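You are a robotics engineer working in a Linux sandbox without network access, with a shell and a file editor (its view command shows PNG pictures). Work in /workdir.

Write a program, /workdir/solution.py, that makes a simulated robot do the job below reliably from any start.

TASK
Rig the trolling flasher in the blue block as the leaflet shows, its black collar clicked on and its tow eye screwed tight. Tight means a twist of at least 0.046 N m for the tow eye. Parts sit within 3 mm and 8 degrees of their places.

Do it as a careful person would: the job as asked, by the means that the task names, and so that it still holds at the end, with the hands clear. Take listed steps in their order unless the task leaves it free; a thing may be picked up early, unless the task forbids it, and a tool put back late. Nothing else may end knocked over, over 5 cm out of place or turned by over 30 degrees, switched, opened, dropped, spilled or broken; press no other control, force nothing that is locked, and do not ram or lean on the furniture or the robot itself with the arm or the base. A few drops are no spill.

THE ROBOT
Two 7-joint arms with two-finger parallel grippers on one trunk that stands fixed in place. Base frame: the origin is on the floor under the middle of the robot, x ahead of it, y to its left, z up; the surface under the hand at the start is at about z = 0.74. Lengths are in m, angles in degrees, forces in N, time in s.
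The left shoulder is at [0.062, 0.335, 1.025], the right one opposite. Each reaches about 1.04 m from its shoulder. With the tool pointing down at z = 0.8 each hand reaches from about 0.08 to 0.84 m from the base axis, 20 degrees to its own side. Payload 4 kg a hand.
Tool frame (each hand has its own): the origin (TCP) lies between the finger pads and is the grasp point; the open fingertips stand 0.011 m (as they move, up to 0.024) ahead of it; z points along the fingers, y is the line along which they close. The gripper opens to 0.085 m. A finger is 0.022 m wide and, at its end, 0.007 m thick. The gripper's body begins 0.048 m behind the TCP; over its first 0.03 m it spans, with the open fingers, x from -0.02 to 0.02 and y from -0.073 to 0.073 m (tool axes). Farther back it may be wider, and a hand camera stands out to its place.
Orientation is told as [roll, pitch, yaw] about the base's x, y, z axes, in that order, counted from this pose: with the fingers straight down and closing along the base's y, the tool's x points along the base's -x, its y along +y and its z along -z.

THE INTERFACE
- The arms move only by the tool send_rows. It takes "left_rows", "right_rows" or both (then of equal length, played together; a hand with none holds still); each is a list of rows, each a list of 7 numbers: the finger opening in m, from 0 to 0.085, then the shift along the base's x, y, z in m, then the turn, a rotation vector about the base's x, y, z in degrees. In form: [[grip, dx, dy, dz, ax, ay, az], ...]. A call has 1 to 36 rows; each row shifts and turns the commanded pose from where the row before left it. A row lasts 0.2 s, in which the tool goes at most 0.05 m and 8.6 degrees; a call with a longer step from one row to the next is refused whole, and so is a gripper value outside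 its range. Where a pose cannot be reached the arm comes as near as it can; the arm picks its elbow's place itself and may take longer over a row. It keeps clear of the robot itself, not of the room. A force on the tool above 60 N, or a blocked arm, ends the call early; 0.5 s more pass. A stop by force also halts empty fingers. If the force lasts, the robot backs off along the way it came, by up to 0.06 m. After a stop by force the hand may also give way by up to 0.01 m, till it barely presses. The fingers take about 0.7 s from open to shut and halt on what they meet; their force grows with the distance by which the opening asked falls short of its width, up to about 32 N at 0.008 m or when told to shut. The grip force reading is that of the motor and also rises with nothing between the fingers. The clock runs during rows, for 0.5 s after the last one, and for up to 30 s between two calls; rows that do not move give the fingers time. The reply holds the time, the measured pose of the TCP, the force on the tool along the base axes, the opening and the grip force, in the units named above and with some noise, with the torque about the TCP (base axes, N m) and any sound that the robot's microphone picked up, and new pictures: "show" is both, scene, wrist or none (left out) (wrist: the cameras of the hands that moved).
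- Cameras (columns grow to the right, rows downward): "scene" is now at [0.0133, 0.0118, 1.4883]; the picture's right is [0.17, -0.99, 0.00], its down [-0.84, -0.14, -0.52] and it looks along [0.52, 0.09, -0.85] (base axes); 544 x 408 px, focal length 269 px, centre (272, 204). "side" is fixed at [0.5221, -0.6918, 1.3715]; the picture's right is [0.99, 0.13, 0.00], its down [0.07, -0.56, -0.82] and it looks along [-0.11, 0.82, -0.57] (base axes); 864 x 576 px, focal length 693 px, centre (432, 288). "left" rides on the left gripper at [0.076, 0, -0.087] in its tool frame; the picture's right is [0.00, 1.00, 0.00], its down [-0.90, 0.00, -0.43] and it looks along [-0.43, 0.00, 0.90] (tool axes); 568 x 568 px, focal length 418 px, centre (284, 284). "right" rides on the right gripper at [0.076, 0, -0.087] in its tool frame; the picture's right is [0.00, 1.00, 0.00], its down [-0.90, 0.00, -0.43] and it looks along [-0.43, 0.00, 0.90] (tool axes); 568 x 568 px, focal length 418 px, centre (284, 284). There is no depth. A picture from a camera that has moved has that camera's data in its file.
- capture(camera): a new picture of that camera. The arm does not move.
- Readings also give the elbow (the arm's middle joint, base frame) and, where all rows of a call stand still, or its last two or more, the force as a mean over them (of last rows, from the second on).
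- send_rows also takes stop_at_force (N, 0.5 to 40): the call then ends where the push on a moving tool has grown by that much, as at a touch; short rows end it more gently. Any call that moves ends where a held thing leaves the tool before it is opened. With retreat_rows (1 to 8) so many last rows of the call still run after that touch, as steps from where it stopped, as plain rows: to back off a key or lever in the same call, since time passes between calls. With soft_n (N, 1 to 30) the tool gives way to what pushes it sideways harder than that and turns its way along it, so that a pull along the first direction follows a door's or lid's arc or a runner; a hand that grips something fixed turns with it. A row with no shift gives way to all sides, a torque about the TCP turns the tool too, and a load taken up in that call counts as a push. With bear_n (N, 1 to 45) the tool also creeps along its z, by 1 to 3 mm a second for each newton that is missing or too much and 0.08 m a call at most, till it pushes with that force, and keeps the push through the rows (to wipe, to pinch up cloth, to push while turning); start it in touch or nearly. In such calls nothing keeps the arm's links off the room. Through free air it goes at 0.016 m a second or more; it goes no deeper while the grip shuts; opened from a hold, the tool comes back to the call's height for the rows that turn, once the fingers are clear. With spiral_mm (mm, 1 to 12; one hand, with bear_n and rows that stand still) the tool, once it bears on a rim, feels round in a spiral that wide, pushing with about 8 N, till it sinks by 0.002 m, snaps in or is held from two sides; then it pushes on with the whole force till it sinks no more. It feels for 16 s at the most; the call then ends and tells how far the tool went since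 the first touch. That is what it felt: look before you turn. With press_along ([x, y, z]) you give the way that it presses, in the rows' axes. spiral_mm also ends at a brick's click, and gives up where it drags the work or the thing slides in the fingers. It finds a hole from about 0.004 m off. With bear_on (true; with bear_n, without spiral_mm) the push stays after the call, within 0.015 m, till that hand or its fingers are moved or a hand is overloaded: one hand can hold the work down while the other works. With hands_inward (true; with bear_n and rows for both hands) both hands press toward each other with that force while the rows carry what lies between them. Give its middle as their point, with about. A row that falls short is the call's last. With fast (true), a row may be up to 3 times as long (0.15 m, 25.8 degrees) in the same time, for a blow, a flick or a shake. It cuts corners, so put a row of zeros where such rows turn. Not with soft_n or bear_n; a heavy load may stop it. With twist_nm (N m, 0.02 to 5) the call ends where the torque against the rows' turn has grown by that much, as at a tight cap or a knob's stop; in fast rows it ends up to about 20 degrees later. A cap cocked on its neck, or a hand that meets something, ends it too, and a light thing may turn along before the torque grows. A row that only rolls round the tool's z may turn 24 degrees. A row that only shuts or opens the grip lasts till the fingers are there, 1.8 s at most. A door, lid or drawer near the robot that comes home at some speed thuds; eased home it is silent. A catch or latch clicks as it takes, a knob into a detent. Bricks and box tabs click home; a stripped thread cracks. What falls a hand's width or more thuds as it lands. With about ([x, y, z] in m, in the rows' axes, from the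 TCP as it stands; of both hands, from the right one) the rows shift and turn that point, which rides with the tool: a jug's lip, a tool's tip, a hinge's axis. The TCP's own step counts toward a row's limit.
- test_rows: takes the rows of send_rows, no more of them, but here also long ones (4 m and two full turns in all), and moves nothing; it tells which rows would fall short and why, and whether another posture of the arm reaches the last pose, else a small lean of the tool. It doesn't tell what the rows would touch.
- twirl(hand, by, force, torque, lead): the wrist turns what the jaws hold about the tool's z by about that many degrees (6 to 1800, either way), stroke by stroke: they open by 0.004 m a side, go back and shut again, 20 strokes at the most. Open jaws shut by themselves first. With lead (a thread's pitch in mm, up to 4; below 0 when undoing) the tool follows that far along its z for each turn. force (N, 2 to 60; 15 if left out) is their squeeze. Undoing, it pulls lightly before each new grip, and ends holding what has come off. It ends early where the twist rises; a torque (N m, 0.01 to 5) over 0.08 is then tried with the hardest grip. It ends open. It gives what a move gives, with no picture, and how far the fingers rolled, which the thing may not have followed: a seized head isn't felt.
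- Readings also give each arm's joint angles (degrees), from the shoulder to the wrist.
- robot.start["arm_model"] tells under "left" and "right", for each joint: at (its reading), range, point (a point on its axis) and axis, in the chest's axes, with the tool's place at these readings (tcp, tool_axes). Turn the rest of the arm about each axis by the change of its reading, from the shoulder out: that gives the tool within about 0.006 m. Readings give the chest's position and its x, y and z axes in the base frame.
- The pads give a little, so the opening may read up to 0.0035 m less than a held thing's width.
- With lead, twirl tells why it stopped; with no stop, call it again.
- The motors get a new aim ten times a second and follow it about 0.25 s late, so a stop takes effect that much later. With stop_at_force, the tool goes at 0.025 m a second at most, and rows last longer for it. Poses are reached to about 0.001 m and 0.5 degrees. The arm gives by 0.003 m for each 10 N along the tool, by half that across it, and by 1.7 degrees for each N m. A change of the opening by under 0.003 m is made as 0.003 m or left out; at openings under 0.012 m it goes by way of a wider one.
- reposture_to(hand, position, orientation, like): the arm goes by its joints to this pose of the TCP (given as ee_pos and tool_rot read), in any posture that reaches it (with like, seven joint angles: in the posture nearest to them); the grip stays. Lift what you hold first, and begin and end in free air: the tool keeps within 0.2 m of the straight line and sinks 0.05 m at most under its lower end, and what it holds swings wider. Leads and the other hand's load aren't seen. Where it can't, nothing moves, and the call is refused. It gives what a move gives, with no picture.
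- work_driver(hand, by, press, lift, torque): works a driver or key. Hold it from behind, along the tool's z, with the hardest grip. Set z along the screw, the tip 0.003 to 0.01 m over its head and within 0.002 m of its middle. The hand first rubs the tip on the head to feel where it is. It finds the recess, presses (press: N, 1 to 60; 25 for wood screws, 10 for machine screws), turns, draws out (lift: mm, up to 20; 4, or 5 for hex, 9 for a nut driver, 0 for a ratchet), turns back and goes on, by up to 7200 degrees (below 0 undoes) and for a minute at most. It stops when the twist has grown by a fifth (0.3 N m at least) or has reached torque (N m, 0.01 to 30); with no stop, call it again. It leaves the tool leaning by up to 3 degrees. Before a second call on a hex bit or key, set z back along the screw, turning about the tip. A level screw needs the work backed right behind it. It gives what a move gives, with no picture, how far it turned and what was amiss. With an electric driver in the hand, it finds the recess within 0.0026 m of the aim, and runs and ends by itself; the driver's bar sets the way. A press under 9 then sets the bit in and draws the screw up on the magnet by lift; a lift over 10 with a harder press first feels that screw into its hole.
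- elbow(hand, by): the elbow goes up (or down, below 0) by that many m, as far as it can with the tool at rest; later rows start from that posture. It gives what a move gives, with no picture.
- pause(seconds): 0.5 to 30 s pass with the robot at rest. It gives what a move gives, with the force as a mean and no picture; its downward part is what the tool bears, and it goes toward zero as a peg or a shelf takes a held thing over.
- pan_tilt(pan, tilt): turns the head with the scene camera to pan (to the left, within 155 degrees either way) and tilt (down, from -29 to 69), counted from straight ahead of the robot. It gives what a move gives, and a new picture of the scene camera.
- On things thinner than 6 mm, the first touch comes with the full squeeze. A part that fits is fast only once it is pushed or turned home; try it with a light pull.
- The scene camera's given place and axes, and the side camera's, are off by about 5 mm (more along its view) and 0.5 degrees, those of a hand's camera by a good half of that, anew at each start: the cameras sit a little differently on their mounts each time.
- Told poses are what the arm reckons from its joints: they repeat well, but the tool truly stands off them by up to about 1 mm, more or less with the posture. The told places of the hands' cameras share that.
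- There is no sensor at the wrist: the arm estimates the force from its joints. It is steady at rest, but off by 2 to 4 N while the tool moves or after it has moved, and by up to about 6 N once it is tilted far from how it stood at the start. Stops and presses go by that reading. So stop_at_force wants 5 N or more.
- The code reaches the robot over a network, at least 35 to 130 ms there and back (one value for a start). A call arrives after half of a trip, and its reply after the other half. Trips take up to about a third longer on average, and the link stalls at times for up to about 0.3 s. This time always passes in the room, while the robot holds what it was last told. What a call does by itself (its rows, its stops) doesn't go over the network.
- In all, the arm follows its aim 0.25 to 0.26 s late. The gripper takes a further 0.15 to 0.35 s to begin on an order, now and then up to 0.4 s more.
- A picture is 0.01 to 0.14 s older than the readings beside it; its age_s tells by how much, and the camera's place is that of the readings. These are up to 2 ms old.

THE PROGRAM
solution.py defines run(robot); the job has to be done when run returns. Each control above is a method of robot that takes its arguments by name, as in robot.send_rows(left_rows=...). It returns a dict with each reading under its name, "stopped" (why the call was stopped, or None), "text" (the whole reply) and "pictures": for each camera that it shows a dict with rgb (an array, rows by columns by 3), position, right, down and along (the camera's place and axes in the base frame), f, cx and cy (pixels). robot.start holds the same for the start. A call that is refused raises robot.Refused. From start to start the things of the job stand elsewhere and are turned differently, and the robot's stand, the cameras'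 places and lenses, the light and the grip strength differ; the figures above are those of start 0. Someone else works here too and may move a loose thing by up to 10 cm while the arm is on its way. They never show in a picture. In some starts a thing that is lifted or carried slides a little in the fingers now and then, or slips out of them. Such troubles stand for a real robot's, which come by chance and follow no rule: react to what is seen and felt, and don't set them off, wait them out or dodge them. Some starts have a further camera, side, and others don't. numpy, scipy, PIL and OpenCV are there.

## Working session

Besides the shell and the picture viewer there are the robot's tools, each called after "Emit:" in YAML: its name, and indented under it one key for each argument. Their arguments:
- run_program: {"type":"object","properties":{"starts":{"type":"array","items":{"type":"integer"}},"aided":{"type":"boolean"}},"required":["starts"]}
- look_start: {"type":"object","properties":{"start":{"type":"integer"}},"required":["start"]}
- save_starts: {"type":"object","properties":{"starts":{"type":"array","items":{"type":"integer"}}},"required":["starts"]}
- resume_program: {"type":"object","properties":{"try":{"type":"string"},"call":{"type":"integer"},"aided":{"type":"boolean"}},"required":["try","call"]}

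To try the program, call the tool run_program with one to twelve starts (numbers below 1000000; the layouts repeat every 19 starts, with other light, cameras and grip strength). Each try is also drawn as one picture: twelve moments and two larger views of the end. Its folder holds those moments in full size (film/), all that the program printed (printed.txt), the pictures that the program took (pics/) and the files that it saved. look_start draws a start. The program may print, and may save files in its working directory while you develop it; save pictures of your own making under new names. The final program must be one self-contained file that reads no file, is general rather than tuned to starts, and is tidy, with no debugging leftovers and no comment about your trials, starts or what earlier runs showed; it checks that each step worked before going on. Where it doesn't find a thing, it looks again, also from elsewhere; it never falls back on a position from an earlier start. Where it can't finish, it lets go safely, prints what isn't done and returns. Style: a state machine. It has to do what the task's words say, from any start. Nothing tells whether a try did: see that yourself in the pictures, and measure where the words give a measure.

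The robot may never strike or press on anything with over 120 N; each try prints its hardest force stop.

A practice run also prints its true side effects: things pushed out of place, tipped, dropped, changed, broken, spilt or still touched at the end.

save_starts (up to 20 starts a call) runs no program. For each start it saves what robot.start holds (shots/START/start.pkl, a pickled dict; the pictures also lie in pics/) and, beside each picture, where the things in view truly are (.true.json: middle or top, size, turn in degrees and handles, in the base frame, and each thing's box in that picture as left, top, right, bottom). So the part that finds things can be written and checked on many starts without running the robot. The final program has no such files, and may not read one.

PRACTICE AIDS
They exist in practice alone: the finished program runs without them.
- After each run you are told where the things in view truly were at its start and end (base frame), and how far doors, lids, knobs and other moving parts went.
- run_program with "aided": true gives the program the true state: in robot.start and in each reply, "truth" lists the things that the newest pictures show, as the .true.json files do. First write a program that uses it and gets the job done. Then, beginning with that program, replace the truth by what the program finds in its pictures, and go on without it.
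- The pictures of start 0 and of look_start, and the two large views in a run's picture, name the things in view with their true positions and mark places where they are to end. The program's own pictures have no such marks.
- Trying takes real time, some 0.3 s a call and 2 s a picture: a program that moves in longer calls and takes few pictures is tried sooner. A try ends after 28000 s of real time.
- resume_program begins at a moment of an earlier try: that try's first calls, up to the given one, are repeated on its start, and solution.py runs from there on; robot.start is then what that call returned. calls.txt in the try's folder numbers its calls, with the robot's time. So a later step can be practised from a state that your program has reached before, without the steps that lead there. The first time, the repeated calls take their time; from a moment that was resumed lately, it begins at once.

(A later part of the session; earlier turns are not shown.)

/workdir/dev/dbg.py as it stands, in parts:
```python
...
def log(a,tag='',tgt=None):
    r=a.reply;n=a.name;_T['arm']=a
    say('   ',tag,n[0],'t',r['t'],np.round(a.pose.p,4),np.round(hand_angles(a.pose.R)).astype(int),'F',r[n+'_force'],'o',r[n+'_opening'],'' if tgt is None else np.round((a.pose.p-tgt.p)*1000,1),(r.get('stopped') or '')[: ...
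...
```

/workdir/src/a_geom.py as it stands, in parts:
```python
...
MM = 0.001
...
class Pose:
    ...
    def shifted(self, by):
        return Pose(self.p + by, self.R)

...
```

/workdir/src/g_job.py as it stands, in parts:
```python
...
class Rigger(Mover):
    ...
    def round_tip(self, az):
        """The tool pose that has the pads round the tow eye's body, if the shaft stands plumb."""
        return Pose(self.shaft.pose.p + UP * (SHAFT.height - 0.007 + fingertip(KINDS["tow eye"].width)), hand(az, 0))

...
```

```bash
cd /workdir && wc -l src/*.py && grep -n "plumb\|way_up\|EDGY\|pinch_tip\|measure_foot" src/*.py
```

```text
   150 src/a_geom.py
   332 src/b_arm.py
   359 src/c_shapes.py
   195 src/d_world.py
   320 src/e2_survey.py
   173 src/e_motion.py
   128 src/f_grasp.py
  1129 src/g_job.py
  2786 total
src/a_geom.py:12:    -> next_part; after the last part: check_rig -> (turn_square, set_plumb) -> finish
src/g_job.py:11:EDGY = 0.065  # from the board's near edge, where a part that falls may go off the table
src/g_job.py:27:        self.clicked = self.felt = self.square = self.plumb = False
src/g_job.py:321:        self.check_hold([arm.look(*self.way_up(up), step=0.012)])
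src/g_job.py:324:    def way_up(self, up):
src/g_job.py:328:        for inward in np.arange(min(0.08, EDGY - self.bench.half[0] - board.local(self.part.middle)[0]), 0.01, -0.02):
src/g_job.py:649:        """Where a rigged thing sits if the shaft stands plumb."""
src/g_job.py:945:        """The tool pose that has the pads round the tow eye's body, if the shaft stands plumb."""
src/g_job.py:948:    def pinch_tip(self, pose):
src/g_job.py:989:        if self.pinch_tip(pose):
src/g_job.py:998:        """Looks at the finished rig: do star and rotor stand as the leaflet shows them, and is the shaft plumb?"""
src/g_job.py:1010:        self.measure_foot(views)
src/g_job.py:1012:        self.plumb = abs((hood.p - self.shaft.pose.p) @ self.block.pose.R[:, 1]) < 1.4 * MM
src/g_job.py:1017:        return self.set_plumb if not self.plumb and self.handlings < 14 else self.finish
src/g_job.py:1019:    def measure_foot(self, views):
src/g_job.py:1027:    def set_plumb(self):
src/g_job.py:1028:        """Stands the shaft plumb in its slot, by shutting the fingers on the tow eye from the sides it leans to."""
src/g_job.py:1031:        found = self.pinch_tip(self.easiest(ways, 0.034)[1])
src/g_job.py:1119:        left += ["standing the shaft plumb"] * (not self.plumb)
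```

```bash
cd /workdir && cat dev/d27.py && cat mk.sh && diff -u dev/bak/src_026/g_job.py src/g_job.py; diff -u dev/bak/src_026/f_grasp.py src/f_grasp.py; for f in a_geom b_arm c_shapes d_world e2_survey e_motion; do diff -u dev/bak/src_026/$f.py src/$f.py; done
```

```text
import builtins
def print(*a,**k):
    builtins.print(*a,**k)
    if 'file' not in k: say('!!',*a)
def tops(robot,tag):
    r=robot.capture(camera='scene')
    print(tag,r['t'] if 't' in r else '',[(a['name'][:9],a['centre'][0]) for a in r['truth'] if a['name'] in('keel weight','flasher shaft','leaf hood','nose cone','tow eye')])
def run(robot):
    robot=Counted(robot)
    robot.n=int(RESUME[-7:-3]);job,state=load_state(RESUME,robot);job.plumb=False;job.handlings=0
    job.get_bearings=job.check_rig
    job.askew=lambda thing:0
    sp=job.set_plumb
    def set_plumb():
        tops(robot,'before');nxt=sp();tops(robot,'after');return nxt
    job.set_plumb=set_plumb
    global checkpoint
    checkpoint=lambda *a:None
    try:
        job.run();tops(robot,'end');robot.pause(seconds=30);tops(robot,'later')
    except Exception:
        import traceback;print(traceback.format_exc()[-900:])
#!/bin/bash
# usage: mk.sh [UNTIL] [RESUME file]
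cd /workdir
(cat src/*.py dev/dbg.py; echo "UNTIL=${1:-99};RESUME='${2:+/workdir/$2}'"; cat ${DRIVE:-dev/drive.py}) > solution.py
python3 -c "exec(open('/workdir/solution.py').read())"
--- dev/bak/src_026/g_job.py	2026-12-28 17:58:50.240724223 +0000
+++ src/g_job.py	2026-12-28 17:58:50.269539954 +0000
@@ -8,6 +8,7 @@
 LEAF_SEAT = np.array([22, 0, 3]) * MM
 OVERHANG = 14 * MM  # of a flat part's middle, when it leans off the board
 CRAMPED = 0.1  # from the shaft, where the hand has no room once the star is on
+EDGY = 0.065  # from the board's near edge, where a part that falls may go off the table
 TRIES = 7  # for each step
 TIGHT = 0.07  # N m; 0.046 are asked for
 PITCH = 0.7  # mm
@@ -23,7 +24,7 @@
         self.part = self.grasp = self.arm = None
         self.block = self.shaft = self.side = None
         self.sweeps = self.troubles = self.handlings = 0
-        self.clicked = self.felt = self.square = False
+        self.clicked = self.felt = self.square = self.plumb = False
         self.misleading, self.useless, self.trails = [], [], {}
 
     @property
@@ -317,9 +318,20 @@
             raise Trouble("the %s is not between the fingers" % part.kind.name)
         held = arm.pose.inverse() @ part.pose
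         arm.load, arm.held, arm.width = part, held.shifted([0, -held(grasp.spot)[1], 0]), arm.opening
-        self.check_hold([arm.look(arm.aim.shifted(up * 0.01), arm.aim.shifted(up * 0.045), step=0.012)])
+        self.check_hold([arm.look(*self.way_up(up), step=0.012)])
         return self.place()
 
+    def way_up(self, up):
+        """The poses that lift the held part. One from near the table's edge is drawn in over the board as it rises."""
+        arm, board = self.arm, self.bench.board
+        loosened, risen = arm.aim.shifted(up * 0.01), arm.aim.shifted(UP * 0.028)
+        for inward in np.arange(min(0.08, EDGY - self.bench.half[0] - board.local(self.part.middle)[0]), 0.01, -0.02):
+            path = [loosened, risen, risen.shifted(board.R @ [inward, 0, 0.017])]
+            if self.clear(arm, spread(path[1:]), 0.003) and self.roomy(arm, arm.chain.follow(arm.joints, spread(path))):
+                log(arm, "inward %.0f" % (inward / MM))
+                return path
+        return loosened, arm.aim.shifted(up * 0.045)
+
     def place(self):
         """The state that puts the held part in its place, or down if it is not yet due or needs another grip."""
         if not (self.grasp.final and self.is_due(self.part)):
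@@ -931,7 +943,16 @@
 
     def round_tip(self, az):
         """The tool pose that has the pads round the tow eye's body, if the shaft stands plumb."""
-        return Pose(self.shaft.pose.p + UP * (SHAFT.height - 0.007 + fingertip(self.part.kind.width)), hand(az, 0))
+        return Pose(self.shaft.pose.p + UP * (SHAFT.height - 0.007 + fingertip(KINDS["tow eye"].width)), hand(az, 0))
+
+    def pinch_tip(self, pose):
+        """Comes down round the shaft's tip and shuts the fingers; tells whether the tow eye is between them."""
+        arm = self.arm
+        arm.settle(pose.shifted(UP * 0.026))
+        arm.slide(UP * (pose.p[2] - arm.pose.p[2]), step=0.004, stop_at_force=8)
+        arm.set_grip(0.0, rest=3)
+        log(arm, "felt", pose)
+        return abs(arm.opening - KINDS["tow eye"].width) < 0.003
 
     def twirl(self, by):
         """Screws the tow eye on and tells whether it is tight. The hand drifts in this, so it is led back after."""
@@ -960,36 +981,59 @@
         return self.count_in()
 
     def feel_for_eye(self):
-        """Shuts the fingers round the shaft's tip, to learn whether the tow eye sits there."""
+        """Learns whether a tow eye that has left the fingers sits on the shaft's tip."""
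         arm = self.arm
         pose = self.round_tip(azimuth(self.shaft.pose.p - arm.chain.shoulder))
         arm.set_grip(0.04, rest=3)
         self.travel(arm, pose.shifted(UP * 0.035), [pose])
-        arm.move(pose, step=0.004, stop_at_force=8)
-        arm.set_grip(0.0, rest=3)
-        log(arm, "felt")
-        if abs(arm.opening - self.part.kind.width) < 0.003:
+        if self.pinch_tip(pose):
             return self.tighten
         arm.set_grip(0.04, rest=3)
         self.leave(arm)
         return self.survey
 
-    # ------------------------------------------------------------ the star and the rotor, which turn freely
+    # ------------------------------------------------------------ what has play: the star, the rotor and the shaft
 
     def check_rig(self):
-        """Looks at the finished rig: do the star and the rotor stand as the leaflet shows them from above?"""
-        spinners = self.rigged(STAR) + self.rigged(CARRIER)
+        """Looks at the finished rig: do star and rotor stand as the leaflet shows them, and is the shaft plumb?"""
+        star, carrier = self.rigged(STAR) + self.rigged(CARRIER)
         ways = [(0, [Pose(self.shaft.pose.p + 0.11 * (UP - heading(az)), hand(az, THREAD_TILT))
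                      for az in (first, first + 40)]) for first in range(0, 360, 20)]
         second = self.easiest(ways, OPEN)[1]
         views = [self.arm.look(), self.arm.look(second)]
+        hood = best_move(HOOD, self.on_axis(self.rigged(HOOD)[0]), views, shifts(*LEVEL * 0.006))
+        hood = fit(HOOD, hood, views, [0.003, 0.003, 0.001], [1, 1, 0.01])[0]
         for view in views:
-            view.covered |= HOOD.draw(view, self.on_axis(self.rigged(HOOD)[0]))
-        spinners[0].pose = self.measure_spinner(spinners[0], views)
-        self.place_rotor(self.measure_spinner(spinners[1], views))
-        self.square = all(abs(self.askew(thing)) < 4.5 for thing in spinners)
+            view.covered |= HOOD.draw(view, hood)
+        star.pose = self.measure_spinner(star, views)
+        self.place_rotor(self.measure_spinner(carrier, views))
+        self.measure_foot(views)
+        self.square = all(abs(self.askew(thing)) < 4.5 for thing in (star, carrier))
+        self.plumb = abs((hood.p - self.shaft.pose.p) @ self.block.pose.R[:, 1]) < 1.4 * MM
+        log(self.arm, "lean %.1f" % ((hood.p - self.shaft.pose.p) @ self.block.pose.R[:, 1] / MM))
         self.handlings += 1
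-        return self.finish if self.square or self.handlings > 10 else self.turn_square
+        if not self.square and self.handlings < 11:
+            return self.turn_square
+        return self.set_plumb if not self.plumb and self.handlings < 14 else self.finish
+
+    def measure_foot(self, views):
+        """Measures anew where the block's slot lies, in the direction in which the shaft can lean."""
+        block, across = self.block, self.block.pose.R[:, 1]
+        for view, thing in itertools.product(views, self.rigged(STAR) + self.rigged(CARRIER)):
+            view.covered |= thing.shape.draw(view, thing.pose)
+        seen = fit(BLOCK, block.pose, views, [0.002, 0.002, 0.001], [0.01, 0.01, 1])[0]
+        self.shaft.pose = self.shaft.pose.shifted(across * ((seen.p - self.shaft.pose.p) @ across))
+
+    def set_plumb(self):
+        """Stands the shaft plumb in its slot, by shutting the fingers on the tow eye from the sides it leans to."""
+        poses = [self.round_tip(self.block.pose.yaw + angle) for angle in (0, 180, 20, -20, 160, -160)]
+        ways = [(k // 2, [pose.shifted(UP * 0.035), pose]) for k, pose in enumerate(poses)]
+        found = self.pinch_tip(self.easiest(ways, 0.034)[1])
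+        self.arm.set_grip(0.034, rest=3)
+        self.arm.slide(UP * 0.04, step=0.01)
+        if not found:
+            raise Trouble("the tow eye is not between the fingers")
+        return self.check_rig
 
     def easiest(self, ways, opening):
         """Takes a hand to the start of the easiest of some ways, each given with its cost, and gives that way."""
@@ -1072,6 +1116,7 @@
                 self.park(arm)
         left = ORDER[len(self.rig):] + ["clicking the collar on"] * (bool(self.rigged(COLLAR)) and not self.clicked)
         left += ["setting the star and the rotor square"] * (not self.square)
+        left += ["standing the shaft plumb"] * (not self.plumb)
         print("Not done: %s." % ", ".join(left) if left else "The flasher is rigged.")
 
     def let_down(self):
--- dev/bak/src_026/a_geom.py	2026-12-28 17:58:50.240015673 +0000
+++ src/a_geom.py	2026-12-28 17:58:50.269990614 +0000
@@ -9,7 +9,7 @@
         slot_leaf                                         a leaf, into the carrier
         start_eye -> tighten                              the tow eye, onto the shaft's tip
         set_down or put_back                              a part that is in the way or needs another grip
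-    -> next_part; after the last part: check_rig -> (turn_square) -> finish
+    -> next_part; after the last part: check_rig -> (turn_square, set_plumb) -> finish
 
 A state that finds something amiss raises Trouble. That leads to recover, which tries again or looks for the part;
 after several troubles in one step it leads to finish, which lets go and tells what is left undone.
```

```bash
cd /workdir && sed -n 935,1129p src/g_job.py
```

```text
        self.measure_shaft(views)
        self.check_hold(views)
        arm.move(self.on_shaft(top + 0.014, az), step=0.02)
        arm.settle(self.on_shaft(top + 0.004, az), arm.held.p)
        short = self.lower_on_shaft(top - 0.012, step=0.001, force=6)
        if not 0.0015 < short < 0.0135:
            raise Trouble("the tow eye does not sit on the shaft's tip")
        return self.tighten

    def round_tip(self, az):
        """The tool pose that has the pads round the tow eye's body, if the shaft stands plumb."""
        return Pose(self.shaft.pose.p + UP * (SHAFT.height - 0.007 + fingertip(KINDS["tow eye"].width)), hand(az, 0))

    def pinch_tip(self, pose):
        """Comes down round the shaft's tip and shuts the fingers; tells whether the tow eye is between them."""
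        arm = self.arm
        arm.settle(pose.shifted(UP * 0.026))
        arm.slide(UP * (pose.p[2] - arm.pose.p[2]), step=0.004, stop_at_force=8)
        arm.set_grip(0.0, rest=3)
        log(arm, "felt", pose)
        return abs(arm.opening - KINDS["tow eye"].width) < 0.003

    def twirl(self, by):
        """Screws the tow eye on and tells whether it is tight. The hand drifts in this, so it is led back after."""
        arm = self.arm
        try:
            arm.read(self.robot.twirl(hand=arm.name, by=by, force=25, torque=TIGHT, lead=PITCH))
        except self.robot.Refused:
            arm.take_stock()
        arm.aim, arm.grip = arm.pose, arm.opening
        log(arm, "twirl")
        if arm.opening < 0.008:
            raise Trouble("the fingers have lost the tow eye")
        tight, goal = "torque asked for" in (arm.reply["stopped"] or ""), self.round_tip(hand_angles(arm.aim.R)[0])
        arm.move(Pose(arm.aim.p + np.clip(goal.p - arm.aim.p, -2 * MM, 2 * MM), goal.R), step=0.002, rest=1)
        return tight

    def tighten(self):
        """Screws the tow eye on till the twist has reached its mark twice running."""
        arm = self.arm
        arm.load, arm.lost = None, Pose(self.shaft.pose(UP * (SHAFT.height - 0.007)), self.shaft.pose.R)
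        if not any(self.twirl(240) and self.twirl(60) for _ in range(20)):
            raise Trouble("the tow eye does not come tight")
        self.part.pose, arm.lost = arm.lost, None
        arm.set_grip(0.04, rest=3)
        arm.slide(UP * 0.04, step=0.01)
        return self.count_in()

    def feel_for_eye(self):
        """Learns whether a tow eye that has left the fingers sits on the shaft's tip."""
        arm = self.arm
        pose = self.round_tip(azimuth(self.shaft.pose.p - arm.chain.shoulder))
        arm.set_grip(0.04, rest=3)
        self.travel(arm, pose.shifted(UP * 0.035), [pose])
        if self.pinch_tip(pose):
            return self.tighten
        arm.set_grip(0.04, rest=3)
        self.leave(arm)
        return self.survey

    # ------------------------------------------------------------ what has play: the star, the rotor and the shaft

    def check_rig(self):
        """Looks at the finished rig: do star and rotor stand as the leaflet shows them, and is the shaft plumb?"""
        star, carrier = self.rigged(STAR) + self.rigged(CARRIER)
        ways = [(0, [Pose(self.shaft.pose.p + 0.11 * (UP - heading(az)), hand(az, THREAD_TILT))
                     for az in (first, first + 40)]) for first in range(0, 360, 20)]
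        second = self.easiest(ways, OPEN)[1]
        views = [self.arm.look(), self.arm.look(second)]
        hood = best_move(HOOD, self.on_axis(self.rigged(HOOD)[0]), views, shifts(*LEVEL * 0.006))
        hood = fit(HOOD, hood, views, [0.003, 0.003, 0.001], [1, 1, 0.01])[0]
        for view in views:
            view.covered |= HOOD.draw(view, hood)
        star.pose = self.measure_spinner(star, views)
        self.place_rotor(self.measure_spinner(carrier, views))
        self.measure_foot(views)
        self.square = all(abs(self.askew(thing)) < 4.5 for thing in (star, carrier))
        self.plumb = abs((hood.p - self.shaft.pose.p) @ self.block.pose.R[:, 1]) < 1.4 * MM
        log(self.arm, "lean %.1f" % ((hood.p - self.shaft.pose.p) @ self.block.pose.R[:, 1] / MM))
        self.handlings += 1
        if not self.square and self.handlings < 11:
            return self.turn_square
        return self.set_plumb if not self.plumb and self.handlings < 14 else self.finish

    def measure_foot(self, views):
        """Measures anew where the block's slot lies, in the direction in which the shaft can lean."""
        block, across = self.block, self.block.pose.R[:, 1]
        for view, thing in itertools.product(views, self.rigged(STAR) + self.rigged(CARRIER)):
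            view.covered |= thing.shape.draw(view, thing.pose)
        seen = fit(BLOCK, block.pose, views, [0.002, 0.002, 0.001], [0.01, 0.01, 1])[0]
        self.shaft.pose = self.shaft.pose.shifted(across * ((seen.p - self.shaft.pose.p) @ across))

    def set_plumb(self):
        """Stands the shaft plumb in its slot, by shutting the fingers on the tow eye from the sides it leans to."""
        poses = [self.round_tip(self.block.pose.yaw + angle) for angle in (0, 180, 20, -20, 160, -160)]
        ways = [(k // 2, [pose.shifted(UP * 0.035), pose]) for k, pose in enumerate(poses)]
        found = self.pinch_tip(self.easiest(ways, 0.034)[1])
        self.arm.set_grip(0.034, rest=3)
        self.arm.slide(UP * 0.04, step=0.01)
        if not found:
            raise Trouble("the tow eye is not between the fingers")
        return self.check_rig

    def easiest(self, ways, opening):
        """Takes a hand to the start of the easiest of some ways, each given with its cost, and gives that way."""
        options = [(cost + max(self.effort(arm, pose) for pose in poses), arm, poses)
                   for cost, poses in ways for arm in self.arms]
        for _, arm, poses in sorted(options, key=lambda option: option[0]):
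            if self.reaches(arm, *poses):
                arm.set_grip(opening, rest=3)
                if self.go(arm, poses[0], poses[1:]):
                    self.arm = arm
                    return poses
        raise Trouble("there is no way to the rig")

    def turn_square(self):
        """Lines the rotor up with the star, or else the star, which takes the rotor along, with the block."""
        star, carrier = self.rigged(STAR)[0], self.rigged(CARRIER)[0]
        apart = wrap(carrier.pose.yaw - star.pose.yaw, 90)
        if abs(apart) > 5:
            return self.lead_round(carrier, 1.2 * apart)
        return self.lead_round(star, wrap(self.askew(star) + apart / 2, 90))

    def lead_round(self, part, askew):
        """Takes an arm of the star or of the carrier loosely between the fingers and leads it round the shaft."""
        self.part, ways = part, []
        first, radius, height, gap = (45, 0.054, 0, 0.014) if part.shape is STAR else (0, 0.031, 0.012, 0.009)
        sides = part.pose.yaw + first + np.arange(0, 360, 90)
        for az, share, tilt in itertools.product(sides, (1, 0.5, 0.3), (THREAD_TILT, 62)):
            spot = part.pose.p + UP * height - radius * heading(az)
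            start = pinching(spot, hand(az, tilt), pinch_point(gap, 6 * MM, tilt))
            angle = -share * askew - 2 * np.sign(askew)
            arc = [swung(start, part.pose.p, each) for each in np.linspace(0, angle, int(abs(angle) / 2) + 2)]
            outside = [pose.shifted(0.6 * self.way_out(pose)) for pose in (start, arc[-1])]
            ways.append((4 / share + tilt / 10, [outside[0], *arc, outside[1]]))
        _, start, *arc, _ = self.easiest(ways, gap + 0.012)
        arm = self.arm
        if arm.move(start, step=0.005, stop_at_force=8):
            arm.set_grip(gap, rest=4)
            arm.move(*arc, rest=2)
            log(arm, "swung %.0f" % wrap(arc[-1].yaw - start.yaw))
            arm.set_grip(gap + 0.012, rest=3)
        arm.slide(0.6 * self.way_out(arm.aim), step=0.012)
        return self.check_rig

    # ------------------------------------------------------------ troubles and the end

    def lay_aside(self):
        return self.put_back if self.part.kind.perch else self.set_down

    def recover(self):
        """Gets clear. A part in the fingers is tried again, at times with a new grip; a lost one is looked for."""
        arm, part = self.arm, self.part
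        if not arm:
            return self.survey if self.block else self.look_for_board
        arm.take_stock()
        over_shaft = arm.lost and self.shaft and self.from_block(arm.lost(part.shape.middle)) < 0.03
        if arm.lost:
            self.miss(part, arm.lost)
            part.pose = arm.lost
        if not arm.load:
            arm.lost = None
            arm.set_grip(max(arm.grip, spread_for(arm.width)), rest=3)
        self.leave(arm)
        if arm.load:
            return self.place() if self.troubles % 3 else self.lay_aside()
        if len(self.rig) == len(ORDER):
            return self.check_rig
        if over_shaft and self.is_due(part) and self.side is not None:
            return {EYE: self.feel_for_eye, LEAF: self.check_slot}.get(part.shape, self.check_shaft)
        return self.survey

    def finish(self):
        """Puts down what is held, takes the hands away and tells what is left undone."""
        for step in (lambda: self.lay_aside()(), self.set_down, self.let_down):
            with contextlib.suppress(*self.setbacks):
                if self.arm and self.arm.load:
                    self.leave(self.arm)
                    step()
        for arm in self.arms:
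            with contextlib.suppress(*self.setbacks):
                self.park(arm)
        left = ORDER[len(self.rig):] + ["clicking the collar on"] * (bool(self.rigged(COLLAR)) and not self.clicked)
        left += ["setting the star and the rotor square"] * (not self.square)
        left += ["standing the shaft plumb"] * (not self.plumb)
        print("Not done: %s." % ", ".join(left) if left else "The flasher is rigged.")

    def let_down(self):
        """Lowers what is held onto whatever is below, and lets go."""
        self.lower(self.arm.pose.p[2] - TABLE_Z, step=0.004)
        self.let_go(self.arm.pose @ self.arm.held)


def run(robot):
    Rigger(robot).run()
```

```bash
cd /workdir && cat runs/027_start200/printed.txt | head -80; sed -n 1,60p src/g_job.py
```

```text
before  [('keel weig', 0.525), ('leaf hood', 0.521), ('nose cone', 0.521), ('flasher s', 0.523)]
after  [('keel weig', 0.525), ('leaf hood', 0.521), ('nose cone', 0.521), ('flasher s', 0.523)]
before  [('keel weig', 0.525), ('leaf hood', 0.521), ('nose cone', 0.521), ('flasher s', 0.523)]
after  [('keel weig', 0.525), ('leaf hood', 0.521), ('nose cone', 0.521), ('flasher s', 0.523)]
before  [('keel weig', 0.525), ('leaf hood', 0.521), ('nose cone', 0.521), ('flasher s', 0.523)]
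after  [('keel weig', 0.525), ('leaf hood', 0.521), ('nose cone', 0.521), ('flasher s', 0.523)]
before  [('keel weig', 0.525), ('leaf hood', 0.521), ('nose cone', 0.521), ('flasher s', 0.523)]
after  [('keel weig', 0.525), ('leaf hood', 0.521), ('nose cone', 0.521), ('flasher s', 0.523)]
before  [('keel weig', 0.525), ('leaf hood', 0.521), ('nose cone', 0.521), ('flasher s', 0.523)]
after  [('keel weig', 0.525), ('leaf hood', 0.521), ('nose cone', 0.521), ('flasher s', 0.523)]
before  [('keel weig', 0.525), ('leaf hood', 0.521), ('nose cone', 0.521), ('flasher s', 0.523)]
after  [('keel weig', 0.525), ('leaf hood', 0.526), ('nose cone', 0.526), ('flasher s', 0.526)]
The flasher is rigged.
end  [('keel weig', 0.525), ('leaf hood', 0.526), ('nose cone', 0.526), ('flasher s', 0.526)]
later  [('keel weig', 0.525), ('leaf hood', 0.526), ('nose cone', 0.526), ('flasher s', 0.526)]


# ---------------------------------------------------------------- the job

ORDER = ["shaft", "keel weight", "green bead", "star bush", "disc star", "collar", "red bead", "leaf carrier",
         "core tube", "leaf", "leaf", "leaf", "leaf", "leaf hood", "red bead", "nose cone", "green bead", "tow eye"]
TAB_DEPTH = 18.5 * MM
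LEAF_SEAT = np.array([22, 0, 3]) * MM
OVERHANG = 14 * MM  # of a flat part's middle, when it leans off the board
CRAMPED = 0.1  # from the shaft, where the hand has no room once the star is on
EDGY = 0.065  # from the board's near edge, where a part that falls may go off the table
TRIES = 7  # for each step
TIGHT = 0.07  # N m; 0.046 are asked for
PITCH = 0.7  # mm
PLAIN = 0.22  # how plainly a picture has to show a part on the rig
SLOTTED = 0.5  # the share of a leaf's outline that has to show in its slot


class Rigger(Mover):
    """The job as a state machine: each state does one thing, checks it, and returns the next state."""

    def __init__(self, robot):
        super().__init__(robot)
        self.part = self.grasp = self.arm = None
        self.block = self.shaft = self.side = None
        self.sweeps = self.troubles = self.handlings = 0
        self.clicked = self.felt = self.square = self.plumb = False
        self.misleading, self.useless, self.trails = [], [], {}

    @property
    def setbacks(self):
        """What breaks off a step: a failed check, a refused call, or a picture with nothing to measure."""
        return Trouble, self.robot.Refused, ValueError, cv2.error

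    def run(self):
        state = self.get_bearings
        while state:
            try:
                state = state()
            except self.setbacks as trouble:
                print("Step %d: %s." % (len(self.rig) + 1, trouble))
                self.troubles += 1
                state = self.recover if self.troubles < TRIES else self.finish
            checkpoint(self, state)

    @property
    def rig(self):
        return self.bench.rig if self.bench else []

    def rigged(self, shape):
        return [thing for thing in self.rig if thing.shape is shape]

    # ------------------------------------------------------------ looking round

    def get_bearings(self):
        """Finds how the cameras sit on the hands, and the board."""
        pictures = self.robot.start["pictures"]
        for arm in self.arms:
            arm.mount = find_mount(pictures[arm.name])
        return self.place_board(pictures["scene"])
```

```bash
cd /workdir && python3 - <<'E'
import sys; sys.path.insert(0,'/workdir/dev'); from sub import sub
sub('g_job.py','''        self.plumb = abs((hood.p - self.shaft.pose.p) @ self.block.pose.R[:, 1]) < 1.4 * MM
        log(self.arm, "lean %.1f" % ((hood.p - self.shaft.pose.p) @ self.block.pose.R[:, 1] / MM))
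''','''        self.lean = (hood.p - self.shaft.pose.p) @ self.block.pose.R[:, 1]
        self.plumb = abs(self.lean) < 1.4 * MM
        log(self.arm, "lean %.1f" % (self.lean / MM))
''')
sub('g_job.py','''        """Stands the shaft plumb in its slot, by shutting the fingers on the tow eye from the sides it leans to."""
        poses = [self.round_tip(self.block.pose.yaw + angle) for angle in (0, 180, 20, -20, 160, -160)]
''','''        """Stands the shaft plumb by shutting the fingers on the tow eye, a little past the plumb: it springs back."""
        self.past_plumb = np.clip(self.past_plumb - 0.3 * self.lean, -2.5 * MM, 2.5 * MM)
        poses = [self.round_tip(self.block.pose.yaw + angle).shifted(self.past_plumb * self.block.pose.R[:, 1])
                 for angle in (0, 180, 20, -20, 160, -160)]
''')
sub('g_job.py','''        self.sweeps = self.troubles = self.handlings = 0
''','''        self.sweeps = self.troubles = self.handlings = self.lean = self.past_plumb = 0
''')
E
sed -i 's/job.plumb=False;job.handlings=0/job.plumb=False;job.handlings=0;job.lean=job.past_plumb=0/' dev/d27.py
DRIVE=dev/d27.py ./mk.sh 99 runs/025_start200/ck_0544.st; ls runs/025_start99/ck_05* runs/025_start96/ck_05*; ls runs/027_start200
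```

```text
runs/025_start96/ck_0502.st
runs/025_start96/ck_0510.st
runs/025_start96/ck_0514.st
runs/025_start96/ck_0519.st
runs/025_start96/ck_0528.st
runs/025_start96/ck_0550.st
runs/025_start96/ck_0556.st
runs/025_start96/ck_0566.st
runs/025_start96/ck_0573.st
runs/025_start96/ck_0580.st
runs/025_start96/ck_0591.st
runs/025_start96/ck_0595.st
runs/025_start99/ck_0501.st
runs/025_start99/ck_0508.st
runs/025_start99/ck_0513.st
runs/025_start99/ck_0522.st
runs/025_start99/ck_0544.st
runs/025_start99/ck_0558.st
runs/025_start99/ck_0562.st
runs/025_start99/ck_0569.st
runs/025_start99/ck_0574.st
calls.txt
film
film.png
log.txt
moves.log
pics
printed.txt
solution.py
truth.log
v148a_rotor_discstar.fit
v148a_rotor_discstar.pkl
v148a_rotor_discstar.png
v148b_rotor_discstar.fit
v148b_rotor_discstar.pkl
v148b_rotor_discstar.png
v149a_rotor_leafcarrier.fit
v149a_rotor_leafcarrier.pkl
v149a_rotor_leafcarrier.png
v149b_rotor_leafcarrier.fit
v149b_rotor_leafcarrier.pkl
v149b_rotor_leafcarrier.png
v150a_rotor_discstar.fit
v150a_rotor_discstar.pkl
v150a_rotor_discstar.png
v150b_rotor_discstar.fit
v150b_rotor_discstar.pkl
v150b_rotor_discstar.png
v151a_rotor_leafcarrier.fit
v151a_rotor_leafcarrier.pkl
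v151a_rotor_leafcarrier.png
v151b_rotor_leafcarrier.fit
v151b_rotor_leafcarrier.pkl
v151b_rotor_leafcarrier.png
v152a_rotor_discstar.fit
v152a_rotor_discstar.pkl
v152a_rotor_discstar.png
v152b_rotor_discstar.fit
v152b_rotor_discstar.pkl
v152b_rotor_discstar.png
v153a_rotor_leafcarrier.fit
v153a_rotor_leafcarrier.pkl
v153a_rotor_leafcarrier.png
v153b_rotor_leafcarrier.fit
v153b_rotor_leafcarrier.pkl
v153b_rotor_leafcarrier.png
v154a_rotor_discstar.fit
v154a_rotor_discstar.pkl
v154a_rotor_discstar.png
v154b_rotor_discstar.fit
v154b_rotor_discstar.pkl
v154b_rotor_discstar.png
v155a_rotor_leafcarrier.fit
v155a_rotor_leafcarrier.pkl
v155a_rotor_leafcarrier.png
v155b_rotor_leafcarrier.fit
v155b_rotor_leafcarrier.pkl
v155b_rotor_leafcarrier.png
v156a_rotor_discstar.fit
v156a_rotor_discstar.pkl
v156a_rotor_discstar.png
v156b_rotor_discstar.fit
v156b_rotor_discstar.pkl
v156b_rotor_discstar.png
v157a_rotor_leafcarrier.fit
v157a_rotor_leafcarrier.pkl
v157a_rotor_leafcarrier.png
v157b_rotor_leafcarrier.fit
v157b_rotor_leafcarrier.pkl
v157b_rotor_leafcarrier.png
v158a_rotor_discstar.fit
v158a_rotor_discstar.pkl
v158a_rotor_discstar.png
v158b_rotor_discstar.fit
v158b_rotor_discstar.pkl
v158b_rotor_discstar.png
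v159a_rotor_leafcarrier.fit
v159a_rotor_leafcarrier.pkl
v159a_rotor_leafcarrier.png
v159b_rotor_leafcarrier.fit
v159b_rotor_leafcarrier.pkl
v159b_rotor_leafcarrier.png
v160a_rotor_discstar.fit
v160a_rotor_discstar.pkl
v160a_rotor_discstar.png
v160b_rotor_discstar.fit
v160b_rotor_discstar.pkl
v160b_rotor_discstar.png
v161a_rotor_leafcarrier.fit
v161a_rotor_leafcarrier.pkl
v161a_rotor_leafcarrier.png
v161b_rotor_leafcarrier.fit
v161b_rotor_leafcarrier.pkl
v161b_rotor_leafcarrier.png
```

Emit:
resume_program:
  try: "025_start200"
  call: 544
  aided: true

```text
start 200: the program ran to its end; ended at 1687 s after 75 calls; force stops 0; side effects: none; picture: runs/028_start200/film.png
truly, at the start (base frame, m): keel weight middle [0.38, 0.381, 0.766], turned -37.0 degrees; green rig bead middle [0.514, 0.17, 0.763], turned -171.0 degrees; star bush middle [0.552, 0.419, 0.767], turned 96.0 degrees; disc star middle [0.54, 0.35, 0.779], turned -90.0 degrees; red rig bead middle [0.42, 0.215, 0.763], turned -175.0 degrees; leaf carrier middle [0.598, 0.176, 0.775], turned -120.0 degrees; core tube middle [0.575, -0.065, 0.783], turned -90.0 degrees; rotor leaf middle [0.561, -0.125, 0.804], turned 0.0 degrees; rotor leaf middle [0.561, -0.17, 0.804], turned 0.0 degrees; rotor leaf middle [0.561, -0.215, 0.804], turned 0.0 degrees; rotor leaf middle [0.561, -0.26, 0.804], turned 0.0 degrees; leaf hood middle [0.481, -0.262, 0.767], turned 57.0 degrees; red rig bead middle [0.475, -0.142, 0.763], turned 171.0 degrees; nose cone middle [0.39, -0.16, 0.766], turned -90.0 degrees; green rig bead middle [0.371, 0.109, 0.763], turned 71.0 degrees; flasher shaft middle [0.45, 0.074, 0.772], turned 0.0 degrees
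truly, at the end (base frame, m): keel weight middle [0.525, 0.06, 0.795], turned -55.0 degrees; star bush middle [0.525, 0.06, 0.822], turned 93.0 degrees; disc star middle [0.525, 0.06, 0.821], turned -87.0 degrees; red rig bead middle [0.525, 0.06, 0.835], turned -109.0 degrees; leaf carrier middle [0.525, 0.06, 0.857], turned -82.0 degrees; core tube middle [0.526, 0.06, 0.9], turned -33.0 degrees; rotor leaf middle [0.522, 0.082, 0.884], turned 98.0 degrees; rotor leaf middle [0.503, 0.057, 0.884], turned -172.0 degrees; rotor leaf middle [0.528, 0.039, 0.884], turned -82.0 degrees; rotor leaf middle [0.546, 0.063, 0.884], turned 8.0 degrees; leaf hood middle [0.526, 0.06, 0.929], turned 64.0 degrees; nose cone middle [0.526, 0.06, 0.956], turned -112.0 degrees; green rig bead middle [0.526, 0.06, 0.969], turned 69.0 degrees; star collar middle [0.525, 0.06, 0.826], turned -50.0 degrees; tow eye middle [0.526, 0.06, 0.989], turned -51.0 degrees
before  [('keel weig', 0.525), ('leaf hood', 0.521), ('nose cone', 0.521), ('tow eye', 0.52)]
after  [('keel weig', 0.525), ('leaf hood', 0.526), ('nose cone', 0.526), ('tow eye', 0.526)]
before  [('keel weig', 0.525), ('leaf hood', 0.526), ('nose cone', 0.526), ('tow eye', 0.526)]
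after  [('keel weig', 0.525), ('leaf hood', 0.522), ('nose cone', 0.522), ('tow eye', 0.521)]
before  [('keel weig', 0.525), ('leaf hood', 0.522), ('nose cone', 0.522), ('tow eye', 0.521)]
after  [('keel weig', 0.525), ('leaf hood', 0.527), ('nose cone', 0.527), ('tow eye', 0.528)]
before  [('keel weig', 0.525), ('leaf hood', 0.527), ('nose cone', 0.527), ('tow eye', 0.528)]
after  [('keel weig', 0.525), ('leaf hood', 0.526), ('nose cone', 0.526), ('tow eye', 0.526)]
The flasher is rigged.
end  [('keel weig', 0.525), ('leaf hood', 0.526), ('nose cone', 0.526), ('tow eye', 0.526)]
later  [('keel weig', 0.525), ('leaf hood', 0.526), ('nose cone', 0.526), ('tow eye', 0.526)]
```

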